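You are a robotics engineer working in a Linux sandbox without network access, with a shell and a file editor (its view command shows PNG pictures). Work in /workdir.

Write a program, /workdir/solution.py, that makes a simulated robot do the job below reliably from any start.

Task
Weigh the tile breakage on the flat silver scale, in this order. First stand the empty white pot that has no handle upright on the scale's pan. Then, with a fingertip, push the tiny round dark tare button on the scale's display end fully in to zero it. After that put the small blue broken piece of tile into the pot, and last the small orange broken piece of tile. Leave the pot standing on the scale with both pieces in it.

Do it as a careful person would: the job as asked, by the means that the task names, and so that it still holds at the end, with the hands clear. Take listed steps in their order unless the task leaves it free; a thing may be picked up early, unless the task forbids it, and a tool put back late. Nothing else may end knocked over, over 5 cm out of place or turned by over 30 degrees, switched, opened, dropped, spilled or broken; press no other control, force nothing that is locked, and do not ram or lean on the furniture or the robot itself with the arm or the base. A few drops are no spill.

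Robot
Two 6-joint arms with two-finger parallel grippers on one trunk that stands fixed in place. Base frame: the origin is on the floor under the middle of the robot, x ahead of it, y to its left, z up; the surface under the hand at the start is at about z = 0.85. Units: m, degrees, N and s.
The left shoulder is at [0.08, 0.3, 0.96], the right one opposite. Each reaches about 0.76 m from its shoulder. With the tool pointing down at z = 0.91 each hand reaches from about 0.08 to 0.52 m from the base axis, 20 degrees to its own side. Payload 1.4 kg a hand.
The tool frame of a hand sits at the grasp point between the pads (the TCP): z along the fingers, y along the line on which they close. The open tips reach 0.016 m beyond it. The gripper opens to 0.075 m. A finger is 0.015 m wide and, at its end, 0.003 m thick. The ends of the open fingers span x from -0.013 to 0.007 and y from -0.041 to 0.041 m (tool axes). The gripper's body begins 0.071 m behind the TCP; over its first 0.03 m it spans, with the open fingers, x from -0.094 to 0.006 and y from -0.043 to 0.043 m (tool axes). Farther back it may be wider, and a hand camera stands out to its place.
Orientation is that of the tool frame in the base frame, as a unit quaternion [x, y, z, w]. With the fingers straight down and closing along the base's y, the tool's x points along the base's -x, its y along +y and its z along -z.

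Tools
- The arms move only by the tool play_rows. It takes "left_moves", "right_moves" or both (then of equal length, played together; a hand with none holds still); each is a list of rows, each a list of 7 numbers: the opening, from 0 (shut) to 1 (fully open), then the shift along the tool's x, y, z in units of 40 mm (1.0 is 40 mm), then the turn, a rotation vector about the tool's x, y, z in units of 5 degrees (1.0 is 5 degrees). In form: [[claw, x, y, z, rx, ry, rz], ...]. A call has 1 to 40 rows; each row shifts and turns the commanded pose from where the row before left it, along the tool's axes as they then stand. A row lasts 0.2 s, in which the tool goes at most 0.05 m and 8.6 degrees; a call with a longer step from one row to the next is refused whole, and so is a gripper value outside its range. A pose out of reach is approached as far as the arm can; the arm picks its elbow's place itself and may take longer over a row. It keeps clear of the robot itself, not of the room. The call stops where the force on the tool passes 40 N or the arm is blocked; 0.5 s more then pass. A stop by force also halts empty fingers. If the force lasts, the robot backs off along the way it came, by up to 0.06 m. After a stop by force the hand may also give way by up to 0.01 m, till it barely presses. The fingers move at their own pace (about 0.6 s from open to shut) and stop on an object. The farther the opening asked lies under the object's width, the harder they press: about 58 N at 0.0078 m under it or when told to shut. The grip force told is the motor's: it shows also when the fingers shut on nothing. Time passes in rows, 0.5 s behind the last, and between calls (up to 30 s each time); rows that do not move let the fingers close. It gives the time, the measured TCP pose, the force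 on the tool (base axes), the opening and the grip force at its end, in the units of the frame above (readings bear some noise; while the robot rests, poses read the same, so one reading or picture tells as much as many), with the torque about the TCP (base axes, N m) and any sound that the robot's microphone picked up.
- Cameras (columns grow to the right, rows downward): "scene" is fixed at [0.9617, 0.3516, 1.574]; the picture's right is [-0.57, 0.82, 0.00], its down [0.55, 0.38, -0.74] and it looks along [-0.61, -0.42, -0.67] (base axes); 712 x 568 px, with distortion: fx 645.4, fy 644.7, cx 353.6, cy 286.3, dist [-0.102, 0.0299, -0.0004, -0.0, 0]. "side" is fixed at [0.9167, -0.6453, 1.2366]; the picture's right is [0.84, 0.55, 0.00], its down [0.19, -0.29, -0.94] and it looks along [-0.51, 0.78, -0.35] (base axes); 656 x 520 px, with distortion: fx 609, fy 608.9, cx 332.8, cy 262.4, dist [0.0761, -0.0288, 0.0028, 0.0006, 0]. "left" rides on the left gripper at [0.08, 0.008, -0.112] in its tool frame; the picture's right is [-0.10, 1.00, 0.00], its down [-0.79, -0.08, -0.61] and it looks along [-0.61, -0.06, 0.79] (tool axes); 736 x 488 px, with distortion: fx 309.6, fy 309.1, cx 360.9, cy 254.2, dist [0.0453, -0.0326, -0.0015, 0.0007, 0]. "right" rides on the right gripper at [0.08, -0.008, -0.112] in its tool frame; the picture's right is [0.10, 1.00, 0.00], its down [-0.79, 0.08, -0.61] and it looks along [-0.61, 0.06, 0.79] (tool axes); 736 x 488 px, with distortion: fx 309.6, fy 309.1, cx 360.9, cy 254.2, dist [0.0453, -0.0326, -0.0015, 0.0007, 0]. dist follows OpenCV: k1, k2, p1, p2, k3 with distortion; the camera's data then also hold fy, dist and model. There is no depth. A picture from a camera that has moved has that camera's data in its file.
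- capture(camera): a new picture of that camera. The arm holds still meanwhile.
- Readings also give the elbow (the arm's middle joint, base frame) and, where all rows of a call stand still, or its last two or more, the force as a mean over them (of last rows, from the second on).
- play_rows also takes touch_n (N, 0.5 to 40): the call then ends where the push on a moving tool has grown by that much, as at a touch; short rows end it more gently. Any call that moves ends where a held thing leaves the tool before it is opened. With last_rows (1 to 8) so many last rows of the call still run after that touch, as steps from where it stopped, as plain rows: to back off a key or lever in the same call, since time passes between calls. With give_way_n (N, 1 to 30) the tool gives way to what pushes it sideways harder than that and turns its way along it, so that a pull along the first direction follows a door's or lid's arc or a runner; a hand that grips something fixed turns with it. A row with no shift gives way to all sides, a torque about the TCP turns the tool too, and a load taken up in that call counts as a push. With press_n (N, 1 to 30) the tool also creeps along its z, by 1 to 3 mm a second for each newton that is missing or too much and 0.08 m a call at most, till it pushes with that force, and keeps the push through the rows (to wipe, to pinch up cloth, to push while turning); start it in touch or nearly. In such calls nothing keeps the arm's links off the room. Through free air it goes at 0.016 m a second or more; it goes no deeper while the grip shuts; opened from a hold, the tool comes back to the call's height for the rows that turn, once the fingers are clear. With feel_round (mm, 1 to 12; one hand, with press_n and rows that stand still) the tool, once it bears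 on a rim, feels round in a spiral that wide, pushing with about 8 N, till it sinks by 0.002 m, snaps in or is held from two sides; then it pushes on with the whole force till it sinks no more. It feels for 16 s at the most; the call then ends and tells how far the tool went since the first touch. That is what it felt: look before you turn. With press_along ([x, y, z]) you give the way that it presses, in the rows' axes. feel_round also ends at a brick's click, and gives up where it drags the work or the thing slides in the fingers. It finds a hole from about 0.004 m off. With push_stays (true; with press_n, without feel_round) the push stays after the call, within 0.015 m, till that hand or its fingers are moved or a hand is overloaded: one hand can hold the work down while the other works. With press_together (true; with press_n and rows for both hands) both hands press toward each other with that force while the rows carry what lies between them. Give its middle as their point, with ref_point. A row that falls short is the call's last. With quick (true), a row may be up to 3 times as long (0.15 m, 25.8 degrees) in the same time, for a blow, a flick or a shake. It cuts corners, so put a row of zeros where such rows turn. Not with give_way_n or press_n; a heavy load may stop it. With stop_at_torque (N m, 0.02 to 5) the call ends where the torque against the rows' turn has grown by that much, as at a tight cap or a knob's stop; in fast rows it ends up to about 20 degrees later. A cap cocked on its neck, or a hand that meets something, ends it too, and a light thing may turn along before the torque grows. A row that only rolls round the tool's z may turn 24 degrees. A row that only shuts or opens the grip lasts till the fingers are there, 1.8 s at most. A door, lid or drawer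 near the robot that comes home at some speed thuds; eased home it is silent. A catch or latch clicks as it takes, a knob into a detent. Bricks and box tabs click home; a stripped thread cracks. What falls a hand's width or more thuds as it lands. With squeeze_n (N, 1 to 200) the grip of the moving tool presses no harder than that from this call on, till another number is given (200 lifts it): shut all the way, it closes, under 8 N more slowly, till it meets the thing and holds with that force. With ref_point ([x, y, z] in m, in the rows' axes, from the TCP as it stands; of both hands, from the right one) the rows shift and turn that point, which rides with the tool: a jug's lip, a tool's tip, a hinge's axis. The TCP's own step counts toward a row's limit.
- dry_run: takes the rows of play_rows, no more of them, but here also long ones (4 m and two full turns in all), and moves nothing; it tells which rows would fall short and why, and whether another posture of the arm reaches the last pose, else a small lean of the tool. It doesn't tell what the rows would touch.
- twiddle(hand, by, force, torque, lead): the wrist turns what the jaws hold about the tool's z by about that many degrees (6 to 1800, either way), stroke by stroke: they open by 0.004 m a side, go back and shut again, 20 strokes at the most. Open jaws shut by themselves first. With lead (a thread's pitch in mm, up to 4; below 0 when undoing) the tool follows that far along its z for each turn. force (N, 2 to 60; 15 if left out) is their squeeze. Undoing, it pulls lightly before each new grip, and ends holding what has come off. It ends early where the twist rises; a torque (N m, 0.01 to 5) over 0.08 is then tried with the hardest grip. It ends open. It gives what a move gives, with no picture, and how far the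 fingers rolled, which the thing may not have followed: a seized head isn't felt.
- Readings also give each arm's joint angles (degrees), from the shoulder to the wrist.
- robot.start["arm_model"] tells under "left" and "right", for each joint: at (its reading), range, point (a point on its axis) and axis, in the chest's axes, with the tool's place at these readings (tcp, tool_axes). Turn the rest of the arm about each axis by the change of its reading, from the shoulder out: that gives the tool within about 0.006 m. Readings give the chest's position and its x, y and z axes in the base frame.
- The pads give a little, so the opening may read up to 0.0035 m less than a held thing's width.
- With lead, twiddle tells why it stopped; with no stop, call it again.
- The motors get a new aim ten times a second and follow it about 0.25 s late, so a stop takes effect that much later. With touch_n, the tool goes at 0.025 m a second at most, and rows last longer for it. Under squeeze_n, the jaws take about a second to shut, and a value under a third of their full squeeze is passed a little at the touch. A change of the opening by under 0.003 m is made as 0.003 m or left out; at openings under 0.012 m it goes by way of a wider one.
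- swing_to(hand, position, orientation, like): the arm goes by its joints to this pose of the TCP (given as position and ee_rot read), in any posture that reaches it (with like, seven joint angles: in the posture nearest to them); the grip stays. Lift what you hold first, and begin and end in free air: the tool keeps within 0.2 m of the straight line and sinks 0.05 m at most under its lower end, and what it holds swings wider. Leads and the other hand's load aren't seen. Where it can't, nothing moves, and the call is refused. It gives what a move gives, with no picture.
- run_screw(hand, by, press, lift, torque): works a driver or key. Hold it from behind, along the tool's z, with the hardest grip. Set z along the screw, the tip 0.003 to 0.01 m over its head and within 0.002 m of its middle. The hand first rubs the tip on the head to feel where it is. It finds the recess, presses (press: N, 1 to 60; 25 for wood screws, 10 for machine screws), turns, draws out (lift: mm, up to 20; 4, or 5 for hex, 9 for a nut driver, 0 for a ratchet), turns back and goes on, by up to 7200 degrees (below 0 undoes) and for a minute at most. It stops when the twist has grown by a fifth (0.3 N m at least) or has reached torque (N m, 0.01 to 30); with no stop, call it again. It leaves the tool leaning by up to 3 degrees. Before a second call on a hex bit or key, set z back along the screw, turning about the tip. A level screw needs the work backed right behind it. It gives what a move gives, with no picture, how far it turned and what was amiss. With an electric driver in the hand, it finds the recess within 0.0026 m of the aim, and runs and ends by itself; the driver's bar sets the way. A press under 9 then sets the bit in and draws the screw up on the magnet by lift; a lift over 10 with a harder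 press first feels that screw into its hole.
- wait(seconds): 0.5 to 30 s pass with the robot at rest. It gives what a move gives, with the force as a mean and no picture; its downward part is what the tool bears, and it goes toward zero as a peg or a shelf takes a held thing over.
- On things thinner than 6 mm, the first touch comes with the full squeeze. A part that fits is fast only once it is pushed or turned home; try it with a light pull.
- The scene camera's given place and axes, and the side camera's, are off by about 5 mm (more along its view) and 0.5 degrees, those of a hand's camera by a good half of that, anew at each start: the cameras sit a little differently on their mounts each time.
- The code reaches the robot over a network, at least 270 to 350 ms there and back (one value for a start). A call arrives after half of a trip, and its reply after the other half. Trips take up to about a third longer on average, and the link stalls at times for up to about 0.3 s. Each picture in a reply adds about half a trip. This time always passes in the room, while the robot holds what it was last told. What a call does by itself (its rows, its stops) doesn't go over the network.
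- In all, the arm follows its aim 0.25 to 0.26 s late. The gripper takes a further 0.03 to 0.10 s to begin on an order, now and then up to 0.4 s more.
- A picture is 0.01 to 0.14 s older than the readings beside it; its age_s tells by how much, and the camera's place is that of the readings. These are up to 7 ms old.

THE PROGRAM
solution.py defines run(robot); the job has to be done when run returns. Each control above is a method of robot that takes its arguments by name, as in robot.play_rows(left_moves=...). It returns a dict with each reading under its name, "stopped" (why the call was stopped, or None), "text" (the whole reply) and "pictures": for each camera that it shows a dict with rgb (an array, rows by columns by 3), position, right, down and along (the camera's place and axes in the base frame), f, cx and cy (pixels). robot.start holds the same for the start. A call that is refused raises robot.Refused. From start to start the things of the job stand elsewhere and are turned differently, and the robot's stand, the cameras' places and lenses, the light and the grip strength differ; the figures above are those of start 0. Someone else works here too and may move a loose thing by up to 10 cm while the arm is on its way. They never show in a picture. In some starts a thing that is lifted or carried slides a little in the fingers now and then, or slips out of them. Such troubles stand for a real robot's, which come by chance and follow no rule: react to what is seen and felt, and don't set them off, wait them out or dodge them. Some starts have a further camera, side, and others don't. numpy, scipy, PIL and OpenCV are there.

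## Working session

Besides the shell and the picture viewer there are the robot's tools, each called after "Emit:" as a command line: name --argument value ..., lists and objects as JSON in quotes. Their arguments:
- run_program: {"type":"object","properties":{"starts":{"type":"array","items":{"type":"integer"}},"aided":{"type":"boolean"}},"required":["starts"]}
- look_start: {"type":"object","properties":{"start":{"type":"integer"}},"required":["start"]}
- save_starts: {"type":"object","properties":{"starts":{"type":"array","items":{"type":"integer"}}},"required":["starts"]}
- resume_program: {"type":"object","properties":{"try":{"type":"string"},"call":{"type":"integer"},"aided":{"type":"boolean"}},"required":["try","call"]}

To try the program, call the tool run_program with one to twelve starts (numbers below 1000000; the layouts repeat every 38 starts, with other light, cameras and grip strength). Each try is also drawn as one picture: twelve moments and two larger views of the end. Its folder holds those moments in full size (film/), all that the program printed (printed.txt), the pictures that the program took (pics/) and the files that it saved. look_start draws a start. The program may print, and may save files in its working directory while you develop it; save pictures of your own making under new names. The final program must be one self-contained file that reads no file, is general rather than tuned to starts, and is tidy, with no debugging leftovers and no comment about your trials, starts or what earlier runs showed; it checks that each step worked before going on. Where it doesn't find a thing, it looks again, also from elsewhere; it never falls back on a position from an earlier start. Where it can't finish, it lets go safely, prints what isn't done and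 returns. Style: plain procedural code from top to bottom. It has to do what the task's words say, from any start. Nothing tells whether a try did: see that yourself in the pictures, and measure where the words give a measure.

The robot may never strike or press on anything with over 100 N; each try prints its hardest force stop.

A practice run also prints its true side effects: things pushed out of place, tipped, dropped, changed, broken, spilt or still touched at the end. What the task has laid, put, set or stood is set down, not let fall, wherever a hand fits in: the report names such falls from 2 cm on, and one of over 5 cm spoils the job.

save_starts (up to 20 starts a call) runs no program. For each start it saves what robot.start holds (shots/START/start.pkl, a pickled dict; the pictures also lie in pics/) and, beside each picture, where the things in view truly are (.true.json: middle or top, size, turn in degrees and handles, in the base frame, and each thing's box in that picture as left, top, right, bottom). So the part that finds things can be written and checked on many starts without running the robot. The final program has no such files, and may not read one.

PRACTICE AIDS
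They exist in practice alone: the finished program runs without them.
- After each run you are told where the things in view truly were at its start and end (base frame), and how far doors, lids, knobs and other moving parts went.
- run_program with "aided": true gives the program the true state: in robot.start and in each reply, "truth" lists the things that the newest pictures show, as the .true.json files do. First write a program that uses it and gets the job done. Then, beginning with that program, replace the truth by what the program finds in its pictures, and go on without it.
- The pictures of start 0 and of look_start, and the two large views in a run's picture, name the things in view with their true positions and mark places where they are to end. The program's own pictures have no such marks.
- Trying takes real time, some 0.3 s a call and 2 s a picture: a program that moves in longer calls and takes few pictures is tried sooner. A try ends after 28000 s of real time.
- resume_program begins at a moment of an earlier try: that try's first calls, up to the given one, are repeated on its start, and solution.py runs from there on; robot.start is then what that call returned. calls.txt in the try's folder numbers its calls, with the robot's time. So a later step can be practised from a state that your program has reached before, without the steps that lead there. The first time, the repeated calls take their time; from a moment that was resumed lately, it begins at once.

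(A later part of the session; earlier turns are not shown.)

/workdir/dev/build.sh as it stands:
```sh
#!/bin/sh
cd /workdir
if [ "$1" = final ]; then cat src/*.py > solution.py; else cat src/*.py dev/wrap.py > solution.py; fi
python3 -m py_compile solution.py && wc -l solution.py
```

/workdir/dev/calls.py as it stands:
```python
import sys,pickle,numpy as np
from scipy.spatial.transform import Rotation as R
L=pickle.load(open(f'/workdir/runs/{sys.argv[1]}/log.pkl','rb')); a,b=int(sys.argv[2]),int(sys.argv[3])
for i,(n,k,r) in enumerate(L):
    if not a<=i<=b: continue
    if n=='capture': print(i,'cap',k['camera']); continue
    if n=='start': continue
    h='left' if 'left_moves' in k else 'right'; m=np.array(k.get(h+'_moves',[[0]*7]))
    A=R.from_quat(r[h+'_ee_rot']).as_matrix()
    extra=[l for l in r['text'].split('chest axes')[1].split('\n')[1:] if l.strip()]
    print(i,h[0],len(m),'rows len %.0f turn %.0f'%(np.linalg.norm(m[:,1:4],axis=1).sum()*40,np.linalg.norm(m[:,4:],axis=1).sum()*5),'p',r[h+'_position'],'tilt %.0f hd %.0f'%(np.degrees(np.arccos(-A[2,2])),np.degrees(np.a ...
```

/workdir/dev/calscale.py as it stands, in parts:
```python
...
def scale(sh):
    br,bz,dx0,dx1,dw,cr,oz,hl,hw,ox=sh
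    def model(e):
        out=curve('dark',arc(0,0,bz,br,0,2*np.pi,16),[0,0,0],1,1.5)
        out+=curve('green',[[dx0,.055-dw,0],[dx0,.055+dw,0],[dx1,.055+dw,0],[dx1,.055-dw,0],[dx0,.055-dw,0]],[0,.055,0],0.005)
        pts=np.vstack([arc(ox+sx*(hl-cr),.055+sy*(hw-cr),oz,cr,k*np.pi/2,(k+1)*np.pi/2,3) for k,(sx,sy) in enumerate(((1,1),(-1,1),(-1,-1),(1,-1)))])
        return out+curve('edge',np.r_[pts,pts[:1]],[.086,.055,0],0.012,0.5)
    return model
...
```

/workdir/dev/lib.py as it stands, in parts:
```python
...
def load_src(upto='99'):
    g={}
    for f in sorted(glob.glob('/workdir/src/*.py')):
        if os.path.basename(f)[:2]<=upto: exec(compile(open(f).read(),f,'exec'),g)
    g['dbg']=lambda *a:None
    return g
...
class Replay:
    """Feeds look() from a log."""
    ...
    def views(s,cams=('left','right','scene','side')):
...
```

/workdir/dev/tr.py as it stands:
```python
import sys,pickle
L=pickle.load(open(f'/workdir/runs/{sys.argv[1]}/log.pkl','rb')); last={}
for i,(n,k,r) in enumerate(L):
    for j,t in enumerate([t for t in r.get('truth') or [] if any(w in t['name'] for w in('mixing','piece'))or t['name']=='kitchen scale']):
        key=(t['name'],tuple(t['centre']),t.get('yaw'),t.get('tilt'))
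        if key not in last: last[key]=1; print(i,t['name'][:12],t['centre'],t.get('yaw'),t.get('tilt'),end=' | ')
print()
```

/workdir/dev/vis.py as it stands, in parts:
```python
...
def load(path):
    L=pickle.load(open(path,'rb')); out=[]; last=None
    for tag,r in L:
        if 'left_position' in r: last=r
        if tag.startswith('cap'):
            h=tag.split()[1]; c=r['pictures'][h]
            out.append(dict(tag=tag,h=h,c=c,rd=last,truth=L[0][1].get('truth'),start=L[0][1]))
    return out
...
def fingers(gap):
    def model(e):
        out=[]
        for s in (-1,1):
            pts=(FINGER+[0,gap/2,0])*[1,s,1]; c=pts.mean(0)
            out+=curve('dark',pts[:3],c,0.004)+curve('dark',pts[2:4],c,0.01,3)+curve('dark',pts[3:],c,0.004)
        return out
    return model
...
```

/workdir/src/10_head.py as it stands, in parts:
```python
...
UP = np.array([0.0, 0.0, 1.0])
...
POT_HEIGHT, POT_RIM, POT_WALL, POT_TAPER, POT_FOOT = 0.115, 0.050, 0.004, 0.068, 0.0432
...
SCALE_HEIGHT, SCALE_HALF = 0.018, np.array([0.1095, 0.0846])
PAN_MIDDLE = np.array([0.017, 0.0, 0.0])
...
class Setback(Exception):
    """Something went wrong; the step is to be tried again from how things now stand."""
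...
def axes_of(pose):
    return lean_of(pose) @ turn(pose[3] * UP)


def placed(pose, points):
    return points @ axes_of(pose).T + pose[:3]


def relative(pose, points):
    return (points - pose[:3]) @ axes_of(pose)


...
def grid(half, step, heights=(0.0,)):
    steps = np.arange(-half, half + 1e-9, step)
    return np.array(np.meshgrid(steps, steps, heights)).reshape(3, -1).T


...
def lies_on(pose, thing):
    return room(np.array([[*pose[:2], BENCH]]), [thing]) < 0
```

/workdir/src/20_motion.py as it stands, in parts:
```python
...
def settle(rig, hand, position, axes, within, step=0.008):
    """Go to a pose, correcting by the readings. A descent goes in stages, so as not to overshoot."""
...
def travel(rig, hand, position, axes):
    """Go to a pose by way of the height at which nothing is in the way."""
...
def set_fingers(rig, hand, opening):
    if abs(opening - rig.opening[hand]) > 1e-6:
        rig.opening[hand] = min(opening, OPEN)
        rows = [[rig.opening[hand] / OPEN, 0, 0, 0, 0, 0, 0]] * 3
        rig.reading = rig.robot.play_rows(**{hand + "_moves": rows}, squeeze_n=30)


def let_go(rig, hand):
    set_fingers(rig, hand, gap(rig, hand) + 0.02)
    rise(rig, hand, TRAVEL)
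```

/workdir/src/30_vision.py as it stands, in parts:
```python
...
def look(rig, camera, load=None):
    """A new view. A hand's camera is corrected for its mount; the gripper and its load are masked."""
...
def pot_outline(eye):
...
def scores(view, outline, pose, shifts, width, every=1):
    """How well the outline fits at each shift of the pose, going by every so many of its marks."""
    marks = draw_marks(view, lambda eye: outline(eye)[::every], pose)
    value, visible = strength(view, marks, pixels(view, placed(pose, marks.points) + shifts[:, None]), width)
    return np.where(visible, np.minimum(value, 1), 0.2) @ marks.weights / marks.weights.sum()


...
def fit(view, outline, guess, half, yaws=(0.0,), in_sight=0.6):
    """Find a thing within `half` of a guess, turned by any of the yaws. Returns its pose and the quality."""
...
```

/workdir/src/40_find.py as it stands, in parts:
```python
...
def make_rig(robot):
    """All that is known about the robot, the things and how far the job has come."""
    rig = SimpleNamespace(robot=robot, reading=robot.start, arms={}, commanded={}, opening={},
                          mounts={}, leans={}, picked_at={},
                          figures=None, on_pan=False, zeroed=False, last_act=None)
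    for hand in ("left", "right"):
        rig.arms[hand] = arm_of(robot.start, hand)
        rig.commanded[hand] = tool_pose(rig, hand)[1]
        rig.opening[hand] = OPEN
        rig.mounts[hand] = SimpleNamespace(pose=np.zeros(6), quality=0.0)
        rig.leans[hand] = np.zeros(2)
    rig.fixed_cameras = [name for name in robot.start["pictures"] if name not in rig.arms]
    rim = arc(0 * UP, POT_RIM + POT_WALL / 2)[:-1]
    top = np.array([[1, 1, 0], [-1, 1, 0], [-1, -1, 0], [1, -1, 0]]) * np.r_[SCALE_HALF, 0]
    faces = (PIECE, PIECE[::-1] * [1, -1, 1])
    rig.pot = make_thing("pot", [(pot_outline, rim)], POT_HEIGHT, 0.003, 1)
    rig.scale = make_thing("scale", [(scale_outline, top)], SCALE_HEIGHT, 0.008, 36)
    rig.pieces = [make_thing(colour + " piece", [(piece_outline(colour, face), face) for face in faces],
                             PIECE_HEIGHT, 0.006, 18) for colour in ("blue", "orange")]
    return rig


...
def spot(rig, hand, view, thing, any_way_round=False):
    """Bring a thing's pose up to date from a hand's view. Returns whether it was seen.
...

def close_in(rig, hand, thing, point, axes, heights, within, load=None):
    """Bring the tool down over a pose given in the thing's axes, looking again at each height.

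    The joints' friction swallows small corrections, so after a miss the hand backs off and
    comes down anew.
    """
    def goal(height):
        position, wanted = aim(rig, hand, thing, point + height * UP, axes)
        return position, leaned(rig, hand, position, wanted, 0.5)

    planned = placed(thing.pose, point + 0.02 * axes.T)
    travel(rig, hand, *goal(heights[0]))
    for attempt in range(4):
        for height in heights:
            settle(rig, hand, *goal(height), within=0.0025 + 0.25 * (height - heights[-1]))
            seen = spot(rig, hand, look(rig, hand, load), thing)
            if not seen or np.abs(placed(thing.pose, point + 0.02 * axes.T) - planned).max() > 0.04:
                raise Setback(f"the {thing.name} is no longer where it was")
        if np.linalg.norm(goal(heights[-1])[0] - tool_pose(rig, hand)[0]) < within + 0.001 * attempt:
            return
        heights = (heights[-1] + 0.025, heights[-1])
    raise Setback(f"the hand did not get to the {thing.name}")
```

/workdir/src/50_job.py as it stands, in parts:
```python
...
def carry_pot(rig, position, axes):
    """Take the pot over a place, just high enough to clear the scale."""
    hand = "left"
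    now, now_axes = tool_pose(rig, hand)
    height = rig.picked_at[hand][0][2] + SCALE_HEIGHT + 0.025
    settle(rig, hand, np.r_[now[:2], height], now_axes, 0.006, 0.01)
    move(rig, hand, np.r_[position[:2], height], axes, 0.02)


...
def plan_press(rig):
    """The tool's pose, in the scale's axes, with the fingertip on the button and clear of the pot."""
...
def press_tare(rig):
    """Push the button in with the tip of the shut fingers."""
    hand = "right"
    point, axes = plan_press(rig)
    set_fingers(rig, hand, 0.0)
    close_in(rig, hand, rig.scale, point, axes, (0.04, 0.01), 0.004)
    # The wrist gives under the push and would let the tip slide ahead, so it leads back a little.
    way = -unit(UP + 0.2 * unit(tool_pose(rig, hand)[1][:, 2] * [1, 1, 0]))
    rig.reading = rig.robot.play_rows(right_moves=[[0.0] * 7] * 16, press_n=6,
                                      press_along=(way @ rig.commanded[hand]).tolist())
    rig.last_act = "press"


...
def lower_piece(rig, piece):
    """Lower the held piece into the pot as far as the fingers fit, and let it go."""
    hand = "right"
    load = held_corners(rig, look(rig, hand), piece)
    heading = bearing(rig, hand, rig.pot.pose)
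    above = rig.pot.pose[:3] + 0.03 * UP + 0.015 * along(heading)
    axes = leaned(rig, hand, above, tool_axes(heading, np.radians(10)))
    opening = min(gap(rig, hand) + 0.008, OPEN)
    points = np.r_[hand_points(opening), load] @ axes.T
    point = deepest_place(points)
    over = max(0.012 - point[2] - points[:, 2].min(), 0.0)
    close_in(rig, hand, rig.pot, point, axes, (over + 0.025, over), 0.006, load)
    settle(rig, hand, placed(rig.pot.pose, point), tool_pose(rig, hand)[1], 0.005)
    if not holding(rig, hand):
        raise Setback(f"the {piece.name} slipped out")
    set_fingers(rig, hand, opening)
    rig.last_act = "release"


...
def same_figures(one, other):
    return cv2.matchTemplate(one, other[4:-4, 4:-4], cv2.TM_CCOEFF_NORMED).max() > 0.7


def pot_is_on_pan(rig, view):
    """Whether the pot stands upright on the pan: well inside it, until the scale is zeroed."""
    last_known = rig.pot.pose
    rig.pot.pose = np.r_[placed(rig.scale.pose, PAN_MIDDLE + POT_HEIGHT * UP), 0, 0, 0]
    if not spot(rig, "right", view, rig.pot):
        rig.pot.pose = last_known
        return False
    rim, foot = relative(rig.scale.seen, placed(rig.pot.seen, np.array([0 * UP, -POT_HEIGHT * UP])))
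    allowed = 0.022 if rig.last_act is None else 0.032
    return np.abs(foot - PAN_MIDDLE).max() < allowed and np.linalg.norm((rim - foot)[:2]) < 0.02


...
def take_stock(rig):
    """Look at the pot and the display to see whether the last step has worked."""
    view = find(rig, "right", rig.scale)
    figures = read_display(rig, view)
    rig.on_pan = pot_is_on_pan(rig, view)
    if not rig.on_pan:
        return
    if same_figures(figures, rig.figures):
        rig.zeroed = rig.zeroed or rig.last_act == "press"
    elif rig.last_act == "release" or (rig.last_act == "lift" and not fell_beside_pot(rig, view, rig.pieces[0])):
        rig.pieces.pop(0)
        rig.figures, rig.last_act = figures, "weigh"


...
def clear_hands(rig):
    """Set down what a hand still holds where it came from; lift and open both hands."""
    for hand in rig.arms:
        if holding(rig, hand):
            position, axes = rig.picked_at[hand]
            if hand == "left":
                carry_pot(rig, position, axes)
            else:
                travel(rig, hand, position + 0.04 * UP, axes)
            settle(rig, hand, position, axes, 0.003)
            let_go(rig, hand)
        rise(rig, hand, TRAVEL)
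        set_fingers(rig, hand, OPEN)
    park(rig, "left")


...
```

```bash
cd /workdir; cat dev/ov.py; python3 dev/ov.py 010_start22 44 47 87 90
```

```text
"""ov.py run idx... : whole pictures with the fits made in them"""
import sys; sys.path.insert(0,'/workdir/dev')
from lib import *
G=load_src(); globals().update(G)
run=sys.argv[1]; want=[int(a) for a in sys.argv[2:]]
R=Replay(G,run); F=pickle.load(open(f'/workdir/runs/{run}/fits.pkl','rb')); tiles=[]
OUT=dict(pot=pot_outline,scale=scale_outline,blue=piece_outline('blue',PIECE),orange=piece_outline('orange',PIECE))
for c in('blue','orange'): OUT[c+'F']=piece_outline(c,PIECE[::-1]*[1,-1,1])
for i,c,v in R.views():
    if i not in want: continue
    im=np.ascontiguousarray(v.rgb[...,::-1]); txt=f'{i} {c}'
    for k,who,nm,g,p,q,pos,ax in F:
        if k!=i: continue
        v.position,v.axes=pos,ax
        m=draw_marks(v,OUT[nm],p); o,cl,vis=nearest_lines(v,m,1.5); txt+=f' {nm} {q:.2f}'
        for a,oo,cc,vv in zip(m.at,o,cl,vis):
            if np.abs(a).max()<2000: cv2.circle(im,(int(a[0]*16),int(a[1]*16)),18,(255,0,255) if not vv else (0,255,0) if cc*np.exp(-.5*(oo/1.2)**2)>0.5 else (0,0,255),-1,cv2.LINE_AA,4)
    t=np.zeros((488,736,3),np.uint8); s=min(1,488/im.shape[0],736/im.shape[1]); im=cv2.resize(im,None,fx=s,fy=s); t[:im.shape[0],:im.shape[1]]=im
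    cv2.putText(t,txt,(3,16),0,0.55,(0,255,255),1,cv2.LINE_AA); tiles.append(t)
sheet(tiles,2 if len(tiles)>1 else 1)
```

View /workdir/dev/m1.png

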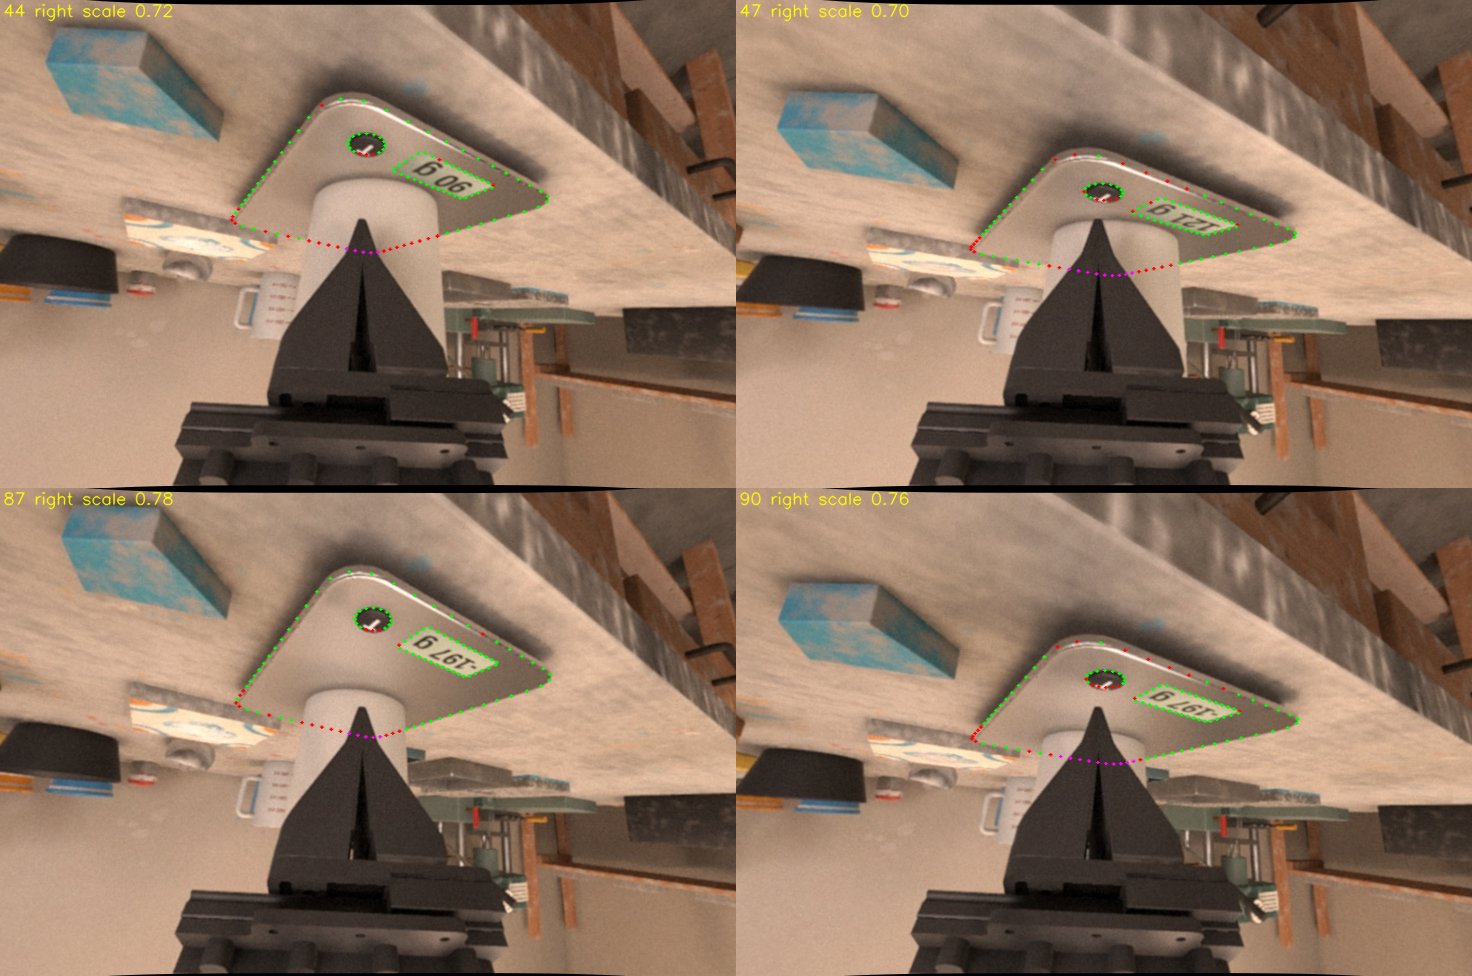

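```bash
cd /workdir; cat dev/lib.py | head -80; python3 - <<'E'
import pickle
L=pickle.load(open('/workdir/runs/010_start22/log.pkl','rb'))
for i in (48,49,91):
    print(i,L[i][2]['text'][-420:]); print([t for t in L[i][2]['truth'] if 'button' in t['name']])
E
```

```text
import glob,pickle,json,sys,time,os
def load_src(upto='99'):
    g={}
    for f in sorted(glob.glob('/workdir/src/*.py')):
        if os.path.basename(f)[:2]<=upto: exec(compile(open(f).read(),f,'exec'),g)
    g['dbg']=lambda *a:None
    return g
def truth_of(s):
    T={}
    for f in sorted(glob.glob(f'/workdir/shots/{s}/pics/*.true.json')):
        for t in json.load(open(f))['things']: T.setdefault((t['name'],tuple(t.get('centre',t.get('top')))),t)
    return list(T.values())

import numpy as np, cv2
from types import SimpleNamespace
class Replay:
    """Feeds look() from a log."""
    def __init__(s,G,run):
        s.G=G; s.L=pickle.load(open(f'/workdir/runs/{run}/log.pkl','rb')); s.start=s.L[0][2]
        s.rig=SimpleNamespace(robot=s,reading=s.start,arms={h:G['arm_of'](s.start,h) for h in('left','right')},mounts={h:SimpleNamespace(pose=np.zeros(6),quality=0.0) for h in('left','right')})
    def capture(s,camera): return s.cur
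    def views(s,cams=('left','right','scene','side')):
        for i,(n,k,r) in enumerate(s.L):
            if n=='capture':
                s.cur=r
                if k['camera'] in cams:
                    v=s.G['look'](s.rig,k['camera']); p=r['pictures'][k['camera']]
                    v.rgb=cv2.undistort(p['rgb'],v.lens,np.array(p['dist'],float)); v.truth=r.get('truth'); v.gap=s.rig.reading.get(k['camera']+'_finger_gap')
                    yield i,k['camera'],v
            elif 'left_position' in r: s.rig.reading=r
def overlay(G,v,outline,pose,size=260,zoom=1.5,text=''):
    m=G['draw_marks'](v,outline,pose); o,c,vis=G['nearest_lines'](v,m,1.5)
    ctr=m.at.mean(0); A=np.array([[zoom,0,size*zoom/2-zoom*ctr[0]],[0,zoom,size*zoom/2-zoom*ctr[1]]])
    im=cv2.warpAffine(np.ascontiguousarray(v.rgb[...,::-1]),A,(int(size*zoom),)*2,flags=cv2.INTER_CUBIC)
    for a,oo,cc,vv in zip(m.at,o,c,vis):
        p=A@np.r_[a,1]; col=(255,0,255) if not vv else (0,255,0) if cc*np.exp(-.5*(oo/1.2)**2)>0.5 else (0,0,255)
        cv2.circle(im,(int(p[0]*16),int(p[1]*16)),20,col,-1,cv2.LINE_AA,4)
    cv2.putText(im,text,(3,14),0,0.45,(0,255,255),1,cv2.LINE_AA)
    return im
def sheet(tiles,cols,out='/workdir/dev/m1.png'):
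    tiles=list(tiles)+[0*tiles[0]]*(-len(tiles)%cols)
    cv2.imwrite(out,np.vstack([np.hstack(tiles[i:i+cols]) for i in range(0,len(tiles),cols)]))
48 st_force: [0.8, 0.4, 4.4]
right_mean force: [-0.03, -0.17, 4.86]
right_wrist_torque: [0.06, -0.11, 0.05]
right_finger_gap: 0.0
right_gripper_force: 23.2
right_joint angles: [29.5, 10.6, 0.0, 123.9, 6.3, 93.0, 1.2]
right_elbow: [0.12, -0.266, 1.2191]
right joints allow a turn about the tool's z of: [120.0, -120.0]
chest position: [-0.0, -0.0, 0.96]
chest axes: [[1.0, 0.0, 0.0001], [0.0, 1.0, 0.0], [-0.0001, 0.0, 1.0]]
[{'name': 'kitchen scale tare button', 'centre': [0.404, -0.105, 0.869], 'handles': [[0.404, -0.105, 0.87]], 'moves': 'slides', 'axis': [0.0, 0.0, -1.0], 'now': 0.0002, 'shut_open': [0.0, 0.002]}]
49 : [-0.226, 0.929, 0.053, 0.289]
right_wrist_force: [0.9, -0.5, -2.8]
right_wrist_torque: [0.04, -0.06, 0.01]
right_finger_gap: 0.0
right_gripper_force: 23.5
right_joint angles: [29.5, 7.8, 0.0, 120.8, 17.4, 93.0, 1.2]
right_elbow: [0.1089, -0.2729, 1.2222]
right joints allow a turn about the tool's z of: [120.0, -120.0]
chest position: [-0.0, -0.0, 0.96]
chest axes: [[1.0, 0.0, 0.0], [0.0, 1.0, 0.0], [0.0, 0.0, 1.0]]
[{'name': 'kitchen scale tare button', 'centre': [0.403, -0.105, 0.869], 'handles': [[0.403, -0.105, 0.871]], 'moves': 'slides', 'axis': [0.0, 0.0, -1.0], 'now': -0.0, 'shut_open': [0.0, 0.002]}]
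91 0.8, 7.1]
right_mean force: [0.1, -0.45, 6.06]
right_wrist_torque: [0.02, 0.07, 0.02]
right_finger_gap: 0.0
right_gripper_force: 29.4
right_joint angles: [29.4, 10.1, 0.0, 123.1, 9.9, 92.5, 1.5]
right_elbow: [0.1181, -0.2679, 1.2201]
right joints allow a turn about the tool's z of: [120.0, -120.0]
chest position: [-0.0001, -0.0, 0.96]
chest axes: [[1.0, 0.0, 0.0001], [0.0, 1.0, 0.0], [-0.0001, 0.0, 1.0]]
heard: click
[{'name': 'kitchen scale tare button', 'centre': [0.403, -0.105, 0.867], 'handles': [[0.403, -0.105, 0.868]], 'moves': 'slides', 'axis': [0.0, 0.0, -1.0], 'now': 0.002, 'shut_open': [0.0, 0.002]}]
```

```bash
cd /workdir; cat > dev/tpw.py <<'E'
import sys; sys.path.insert(0,'/workdir/dev')
from lib import *
G=load_src(); globals().update(G)
for run in sys.argv[1:]:
    R=Replay(G,run); F=pickle.load(open(f'/workdir/runs/{run}/fits.pkl','rb'))
    for i,c,v in R.views(('right',)):
        if v.gap>0.002: continue
        f=[x for x in F if x[0]==i and x[2]=='scale']
        if not f: continue
        sp=f[-1][4]; v.position,v.axes=f[-1][6],f[-1][7]
        T=[t for t in v.truth if t['name']=='mixing pot']; S=[t for t in v.truth if t['name']=='kitchen scale']
        true=(np.array(T[0]['centre'])-S[0]['centre']-PAN_MIDDLE)[:2] if T else None
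        g=np.r_[placed(sp,PAN_MIDDLE+POT_HEIGHT*UP),sp[3:]]
        t=time.time()
        sh=grid(0.06,0.003)@axes_of(sp).T
        foot=lambda eye: pot_outline(eye)[48:]
        s=scores(v,foot,g,sh,2.5); k=s.argmax()
        p,q=fit(v,pot_outline,g,0.024,in_sight=0.2)
        print(run,i,'true',np.round(true*1000) if T else None,'grid',np.round(grid(0.06,0.003)[k][:2]*1000),'%.2f'%s[k],'fit',np.round((relative(sp,placed(p,-POT_HEIGHT*UP))-PAN_MIDDLE)*1000),'q %.2f'%q,'%.2fs'%(time.time()-t))
E
python3 dev/tpw.py 010_start8 010_start14 010_start17 010_start18 010_start22 010_start24 009_start3 009_start11 009_start13 009_start14 009_start16 009_start19 009_start21
```

```text
010_start8 49 true [6. 2.] grid [3. 0.] 0.68 fit [ 4.  2. -2.] q 0.85 0.09s
010_start8 52 true [6. 2.] grid [3. 3.] 0.43 fit [-21. -18.  12.] q 0.60 0.09s
010_start14 41 true [-49.  13.] grid [-54.   9.] 0.71 fit [-46.  17.  -3.] q 0.74 0.09s
010_start14 44 true [-49.  13.] grid [-54.  12.] 0.64 fit [-34.  31.  -5.] q 0.81 0.09s
010_start17 78 true [6. 3.] grid [3. 3.] 0.54 fit [ 2.  2. -1.] q 0.76 0.09s
010_start17 82 true [6. 3.] grid [-3.  0.] 0.45 fit [ 2.  3. -2.] q 0.55 0.08s
010_start18 54 true [6. 5.] grid [6. 6.] 0.59 fit [ 4.  5. -2.] q 0.77 0.09s
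010_start18 57 true [6. 5.] grid [-3.  0.] 0.44 fit [ 5.  6. -2.] q 0.49 0.09s
010_start22 44 true [-43.  -7.] grid [-45.  -9.] 0.70 fit [-44.  -7.  -2.] q 0.75 0.09s
010_start22 47 true [-41.  -7.] grid [-45.  -9.] 0.61 fit [-42.  -7.  -2.] q 0.66 0.09s
010_start22 87 true [11.  4.] grid [6. 3.] 0.61 fit [ 9.  5. -3.] q 0.77 0.09s
010_start22 90 true [11.  4.] grid [12.  6.] 0.44 fit [11.  6. -3.] q 0.57 0.09s
010_start24 43 true [3. 5.] grid [-3.  3.] 0.62 fit [ 1.  5. -2.] q 0.77 0.08s
010_start24 46 true [3. 5.] grid [-6.  0.] 0.41 fit [ 2.  5. -3.] q 0.45 0.09s
009_start3 51 true [5. 3.] grid [3. 3.] 0.57 fit [ 2.  3. -2.] q 0.85 0.09s
009_start3 54 true [5. 3.] grid [-3.  0.] 0.33 fit [ 1.  2. -1.] q 0.28 0.12s
009_start11 44 true [5. 5.] grid [0. 3.] 0.63 fit [ 3.  5. -2.] q 0.81 0.08s
009_start11 47 true [5. 5.] grid [-3.  3.] 0.34 fit [ 34. -11.  -7.] q 0.50 0.08s
009_start13 44 true [6. 0.] grid [6. 0.] 0.52 fit [ 5.  1. -3.] q 0.76 0.09s
009_start13 47 true [6. 0.] grid [ 0. -3.] 0.36 fit [ 4. -0. -2.] q 0.33 0.09s
009_start14 42 true [-23.   6.] grid [-24.   6.] 0.73 fit [-25.   5.  -2.] q 0.90 0.09s
009_start14 45 true [-23.   6.] grid [-30.   0.] 0.44 fit [-16.  14.  -4.] q 0.84 0.09s
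009_start14 56 true [-16.   9.] grid [-18.   9.] 0.69 fit [-18.   9.  -2.] q 0.85 0.09s
009_start14 59 true [-16.   9.] grid [-18.   9.] 0.40 fit [-21.   7.  -2.] q 0.73 0.09s
009_start16 43 true [ 2. -1.] grid [-3. -3.] 0.62 fit [-0. -1. -2.] q 0.80 0.08s
009_start16 46 true [ 2. -1.] grid [ 15. -15.] 0.32 fit [-10.  -5.   3.] q 0.63 0.08s
009_start19 45 true [6. 0.] grid [3. 0.] 0.56 fit [ 4.  0. -2.] q 0.80 0.09s
009_start19 48 true [6. 0.] grid [-3. -3.] 0.37 fit [-12.  15.   7.] q 0.40 0.09s
009_start21 38 true [1. 4.] grid [0. 6.] 0.53 fit [-0.  5. -3.] q 0.74 0.09s
009_start21 41 true [1. 4.] grid [-48. -48.] 0.38 fit [ 41. -17. -11.] q 0.71 0.09s
```

```bash
cd /workdir; cat > dev/tpw.py <<'E'
import sys; sys.path.insert(0,'/workdir/dev')
from lib import *
G=load_src(); globals().update(G)
for run in sys.argv[1:]:
    R=Replay(G,run); F=pickle.load(open(f'/workdir/runs/{run}/fits.pkl','rb')); out=[]
    for i,c,v in R.views(('right',)):
        if v.gap>0.002: continue
        f=[x for x in F if x[0]==i and x[2]=='scale']
        if not f: continue
        sp=f[-1][4]; v.position,v.axes=f[-1][6],f[-1][7]
        k=max(x[0] for x in F if x[0]<i and x[2]=='pot' and any(y[0]==x[0] and y[2]=='scale' for y in F))
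        place=relative([x for x in F if x[0]==k and x[2]=='scale'][-1][4],[x for x in F if x[0]==k and x[2]=='pot'][-1][4][:3])
        place[2]=POT_HEIGHT
        g=np.r_[placed(sp,place),sp[3:]]
        sh=grid(0.09,0.003)
        s=scores(v,lambda eye: pot_outline(eye)[48:],g,sh@axes_of(sp).T,2.5); k=s.argmax()
        out.append('%d best %.2f %s near %.2f'%(i,s[k],np.round(sh[k][:2]*1000),s[np.linalg.norm(sh,axis=1)<0.012].max()))
    print(run,' | '.join(out))
E
python3 dev/tpw.py 010_start8 010_start14 010_start17 010_start18 010_start22 010_start24 009_start3 009_start11 009_start13 009_start14 009_start16 009_start19 009_start21 009_start17 009_start18
grep -h -A2 plan_pinch runs/009*/notes.txt runs/010*/notes.txt | grep 'fit spot' | sed 's/.*moved \[\([^]]*\)\].*/\1/' | tr -d ',' | awk '{m=0;for(i=1;i<=3;i++){a=$i<0?-$i:$i;if(a>m)m=a};print m}' | sort -n | tail -5
```

```text
010_start8 49 best 0.69 [3. 0.] near 0.69 | 52 best 0.44 [0. 0.] near 0.44
010_start14 41 best 0.71 [-54.   9.] near 0.13 | 44 best 0.62 [-54.   9.] near 0.17
010_start17 78 best 0.55 [-3.  0.] near 0.55 | 82 best 0.46 [-84. -24.] near 0.45
010_start18 54 best 0.57 [0. 0.] near 0.57 | 57 best 0.45 [-81. -24.] near 0.44
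010_start22 44 best 0.73 [-45.  -6.] near 0.17 | 47 best 0.60 [-45.  -6.] near 0.22 | 87 best 0.60 [0. 0.] near 0.60 | 90 best 0.45 [-3.  0.] near 0.45
010_start24 43 best 0.61 [-3.  0.] near 0.61 | 46 best 0.41 [-3.  0.] near 0.41
009_start3 51 best 0.58 [0. 0.] near 0.58 | 54 best 0.38 [-78.   6.] near 0.32
009_start11 44 best 0.62 [3. 3.] near 0.62 | 47 best 0.35 [-81. -12.] near 0.35
009_start13 44 best 0.51 [6. 3.] near 0.51 | 47 best 0.34 [-78. -21.] near 0.33
009_start14 42 best 0.71 [-30.   6.] near 0.19 | 45 best 0.43 [-33.   3.] near 0.20 | 56 best 0.66 [-24.   9.] near 0.24 | 59 best 0.41 [-21.   9.] near 0.19
009_start16 43 best 0.62 [0. 0.] near 0.62 | 46 best 0.41 [-90. -60.] near 0.32
009_start19 45 best 0.55 [0. 0.] near 0.55 | 48 best 0.36 [-3.  0.] near 0.36
009_start21 38 best 0.53 [0. 3.] near 0.53 | 41 best 0.42 [-90. -60.] near 0.37
009_start17 68 best 0.52 [3. 0.] near 0.52 | 70 best 0.33 [-84. -30.] near 0.26
009_start18 42 best 0.54 [-3.  0.] near 0.54 | 45 best 0.36 [-84. -12.] near 0.27
11.0
11.3
11.7
15.9
20.1
```

```bash
cd /workdir; grep -A1 plan_pinch runs/00[89]*/notes.txt runs/010*/notes.txt | grep 'fit spot' | sed 's/\(.*\)notes.txt.*moved \[\([^]]*\)\].*/\2 \1/' | tr -d ',' | awk '{print sqrt($1*$1+$2*$2), $0}' | sort -n | tail -5; for f in runs/009*/notes.txt runs/010*/notes.txt; do grep -A1 -E 'deepest_place|set_fingers right 0.0 0.0$' $f | grep 'fit spot'; done | sed 's/.*spot \([a-z]*\).*moved \[\([^]]*\)\].*/\2 \1/' | tr -d ',' | awk '{print sqrt($1*$1+$2*$2), $0}' | sort -n | tail -5
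```

```text
8.8295 2.0 8.6 -3.3 runs/009_start16/
10.5119 -2.1 -10.3 4.8 runs/008_start3/
10.7517 1.8 10.6 8.0 runs/010_start8/
11.5135 11.0 -3.4 5.8 runs/009_start18/
20.3855 20.1 -3.4 18.3 runs/009_start18/
10.469 -1.2 10.4 0.2 pot
12.8561 -1.2 12.8 -0.5 pot
18.5068 10.7 -15.1 2.5 pot
18.9489 10.9 -15.5 2.6 pot
22.832 -21.7 7.1 3.4 pot
```

```bash
cd /workdir; python3 - <<'E'
import re
def sub(f,a,b):
    s=open(f).read(); assert s.count(a)==1,(f,a,s.count(a)); open(f,'w').write(s.replace(a,b))
f='src/40_find.py'
sub(f,'''def close_in(rig, hand, thing, point, axes, heights, within, load=None):
    """Bring the tool down over a pose given in the thing's axes, looking again at each height.

    The joints' friction swallows small corrections, so after a miss the hand backs off and
    comes down anew.
    """''','''def close_in(rig, hand, thing, point, axes, heights, within, load=None, watch=None):
    """Bring the tool down over a pose given in the thing's axes, looking again at each height.

    Each view is also handed to `watch`. The joints' friction swallows small corrections, so
    after a miss the hand backs off and comes down anew.
    """''')
sub(f,'''            seen = spot(rig, hand, look(rig, hand, load), thing)
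            if not seen or np.abs(placed(thing.pose, point + 0.02 * axes.T) - planned).max() > 0.04:
                raise Setback(f"the {thing.name} is no longer where it was")
''','''            view = look(rig, hand, load)
            seen = spot(rig, hand, view, thing)
            if not seen or np.abs(placed(thing.pose, point + 0.02 * axes.T) - planned).max() > 0.03:
                raise Setback(f"the {thing.name} is no longer where it was")
            if watch:
                watch(view)
''')
sub(f,'''                          figures=None, on_pan=False, zeroed=False, last_act=None)''',
'''                          figures=None, on_pan=False, zeroed=False, pot_empty=True, last_act=None)''')
f='src/50_job.py'
sub(f,'''    height = rig.picked_at[hand][0][2] + SCALE_HEIGHT + 0.025
''','''    height = rig.picked_at[hand][0][2] + 0.025 + (0 if lies_on(rig.pot.pose, rig.scale) else SCALE_HEIGHT)
''')
sub(f,'''    """Push the button in with the tip of the shut fingers."""
    hand = "right"
    point, axes = plan_press(rig)
    set_fingers(rig, hand, 0.0)
    close_in(rig, hand, rig.scale, point, axes, (0.04, 0.01), 0.004)
''','''    """Push the button in with the tip of the shut fingers, till it clicks."""
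    def watch_pot(view):
        """From over the button only the pot's foot and flanks show."""
        shifts, expected = grid(0.09, 0.003), np.r_[placed(rig.scale.seen, pot_place), rig.scale.seen[3:]]
        score = scores(view, lambda eye: [mark for mark in pot_outline(eye) if mark[0] != "ridge"],
                       expected, shifts @ axes_of(expected).T, 2.5)
        if score.max() > score[np.linalg.norm(shifts, axis=1) < 0.012].max() + 0.25:
            raise Setback("the pot is no longer where it was")

    hand = "right"
    pot_place = np.r_[relative(rig.scale.seen, rig.pot.seen[:3])[:2], POT_HEIGHT]
    point, axes = plan_press(rig)
    set_fingers(rig, hand, 0.0)
    close_in(rig, hand, rig.scale, point, axes, (0.07, 0.035, 0.01), 0.004, watch=watch_pot)
''')
sub(f,'''    rig.last_act = "press"
''','''    if "click" not in rig.reading["text"]:
        raise Setback("the button did not click")
    rig.last_act = "press"
''')
sub(f,'''    """Whether the pot stands upright on the pan: well inside it, until the scale is zeroed."""''',
'''    """Whether the pot stands upright on the pan; as long as it is empty, well inside it."""''')
sub(f,'''    allowed = 0.022 if rig.last_act is None else 0.032
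''','''    allowed = 0.022 if rig.pot_empty else 0.03
''')
sub(f,'''    if not rig.on_pan:
        return
    if same_figures(figures, rig.figures):
''','''    if not rig.on_pan:
        if rig.pot_empty:
            rig.zeroed, rig.last_act = False, None
    elif same_figures(figures, rig.figures):
''')
sub(f,'''        rig.figures, rig.last_act = figures, "weigh"
''','''        rig.figures, rig.pot_empty, rig.last_act = figures, False, None
''')
sub(f,'''                travel(rig, hand, position + 0.04 * UP, axes)
            settle(rig, hand, position, axes, 0.003)
            let_go(rig, hand)
''','''                travel(rig, hand, position + 0.04 * UP, axes)
            settle(rig, hand, position, axes, 0.003)
            let_go(rig, hand)
            rig.last_act = None
''')
sub(f,'''    rig.last_act = "release"
''','''    rig.pot_empty, rig.last_act = False, "release"
''')
E
grep -n "last_act\|pot_empty" src/*.py
```

```text
src/40_find.py:17:                          figures=None, on_pan=False, zeroed=False, pot_empty=True, last_act=None)
src/50_job.py:109:    rig.last_act = "press"
src/50_job.py:163:    rig.last_act = "lift"
src/50_job.py:208:    rig.pot_empty, rig.last_act = False, "release"
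src/50_job.py:232:    allowed = 0.022 if rig.pot_empty else 0.03
src/50_job.py:261:        if rig.pot_empty:
src/50_job.py:262:            rig.zeroed, rig.last_act = False, None
src/50_job.py:264:        rig.zeroed = rig.zeroed or rig.last_act == "press"
src/50_job.py:265:    elif rig.last_act == "release" or (rig.last_act == "lift" and not fell_beside_pot(rig, view, rig.pieces[0])):
src/50_job.py:267:        rig.figures, rig.pot_empty, rig.last_act = figures, False, None
src/50_job.py:283:            rig.last_act = None
```

```bash
cd /workdir; python3 - <<'E'
def sub(f,a,b):
    s=open(f).read(); assert s.count(a)==1,(f,a,s.count(a)); open(f,'w').write(s.replace(a,b))
f='src/50_job.py'
sub(f,'''                travel(rig, hand, position + 0.04 * UP, axes)
            settle(rig, hand, position, axes, 0.003)
            let_go(rig, hand)
            rig.last_act = None
''','''                travel(rig, hand, position + 0.04 * UP, axes)
                rig.last_act = None
            settle(rig, hand, position, axes, 0.003)
            let_go(rig, hand)
''')
E
dev/build.sh; python3 dev/tr.py 010_start17 | cut -c1-900; grep -n "STOPPED\|HEARD" runs/010_start17/notes.txt; python3 dev/calls.py 010_start17 22 32
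```

```text
1045 solution.py
0 mixing pot [0.523, 0.214, 0.908] -88.0 0 | 0 broken tile  [0.531, -0.297, 0.859] -132.0 0 | 0 broken tile  [0.688, -0.308, 0.859] 30.0 0 | 0 kitchen scal [0.59, -0.05, 0.859] -90.0 0 | 25 mixing pot [0.515, 0.218, 0.909] -100.0 1 | 26 mixing pot [0.518, 0.215, 0.926] -93.0 5 | 27 mixing pot [0.523, 0.215, 0.936] -93.0 7 | 28 mixing pot [0.527, 0.215, 0.944] -93.0 8 | 29 mixing pot [0.585, 0.202, 0.908] -98.0 0 | 30 mixing pot [0.586, 0.202, 0.908] -98.0 0 | 49 mixing pot [0.576, 0.208, 0.908] -113.0 0 | 50 mixing pot [0.57, 0.209, 0.925] -113.0 3 | 51 mixing pot [0.574, 0.207, 0.947] -113.0 1 | 52 mixing pot [0.605, -0.035, 0.963] -134.0 3 | 54 mixing pot [0.606, -0.046, 0.947] -135.0 3 | 55 mixing pot [0.61, -0.047, 0.939] -134.0 3 | 57 mixing pot [0.613, -0.05, 0.928] -134.0 4 | 59 mixing pot [0.613, -0.049, 0.928] -134.0 4 | 60 mixing pot [0.61, -0.048, 0.928] -134.0 3 | 62 mixing p
19:[29] STOPPED stopped in row 6 (left hand): the held thing left the tool; the commanded pose is now the measured one
46:[83] HEARD ['heard: click']
22 l 5 rows len 37 turn 4 p [0.5317, 0.2654, 0.9761] tilt 57 hd -18 gap 0.0399 F [0.6, 0.5, 1.3] q [1, 8, 0, 113, 2, 77, -11]
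23 l 2 rows len 16 turn 1 p [0.5309, 0.265, 0.9605] tilt 57 hd -18 gap 0.0399 F [0.2, 0.6, 2.0] q [1, 10, 0, 115, 0, 77, -11]
24 l 1 rows len 5 turn 0 p [0.53, 0.2642, 0.9554] tilt 57 hd -18 gap 0.0399 F [-1.6, -0.2, 0.6] q [1, 10, 0, 116, -2, 77, -11]
25 l 3 rows len 0 turn 0 p [0.5306, 0.2636, 0.9551] tilt 57 hd -18 gap 0.0061 F [-2.1, 0.8, 0.9] q [1, 10, 0, 116, -2, 77, -12]
26 l 5 rows len 43 turn 0 p [0.5252, 0.2644, 0.9807] tilt 54 hd -18 gap 0.0038 F [5.9, 0.8, -0.6] q [1, 8, 0, 110, 8, 78, -12]
27 l 2 rows len 18 turn 3 p [0.5291, 0.2637, 0.9917] tilt 56 hd -18 gap 0.0034 F [-1.3, 0.5, -4.4] q [1, 7, 0, 110, 8, 78, -12]
28 l 1 rows len 7 turn 1 p [0.5319, 0.2633, 0.9993] tilt 57 hd -18 gap 0.0034 F [-1.0, 0.7, -2.8] q [1, 7, 0, 109, 8, 78, -12]
29 l 15 rows len 288 turn 22 p [0.5715, 0.1658, 1.0177] tilt 60 hd -26 gap 0.0 F [-1.1, 0.4, 1.1] q [12, 16, 0, 96, 8, 80, -10] stopped in row 6 (left hand): the held thing left the tool; the commanded pose is now the measured one
30 l 2 rows len 32 turn 0 p [0.5716, 0.1656, 1.0409] tilt 59 hd -26 gap 0.0 F [-0.4, 1.1, -2.4] q [12, 16, 0, 90, 15, 80, -10]
31 l 3 rows len 0 turn 0 p [0.5718, 0.1656, 1.0419] tilt 59 hd -26 gap 0.0749 F [1.0, -0.5, -1.4] q [12, 16, 0, 90, 15, 80, -10]
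32 l 17 rows len 408 turn 74 p [0.2805, 0.448, 1.0566] tilt 16 hd 34 gap 0.0749 F [-2.2, -0.6, -3.7] q [-34, -4, 0, 90, 78, 90, 0]
```

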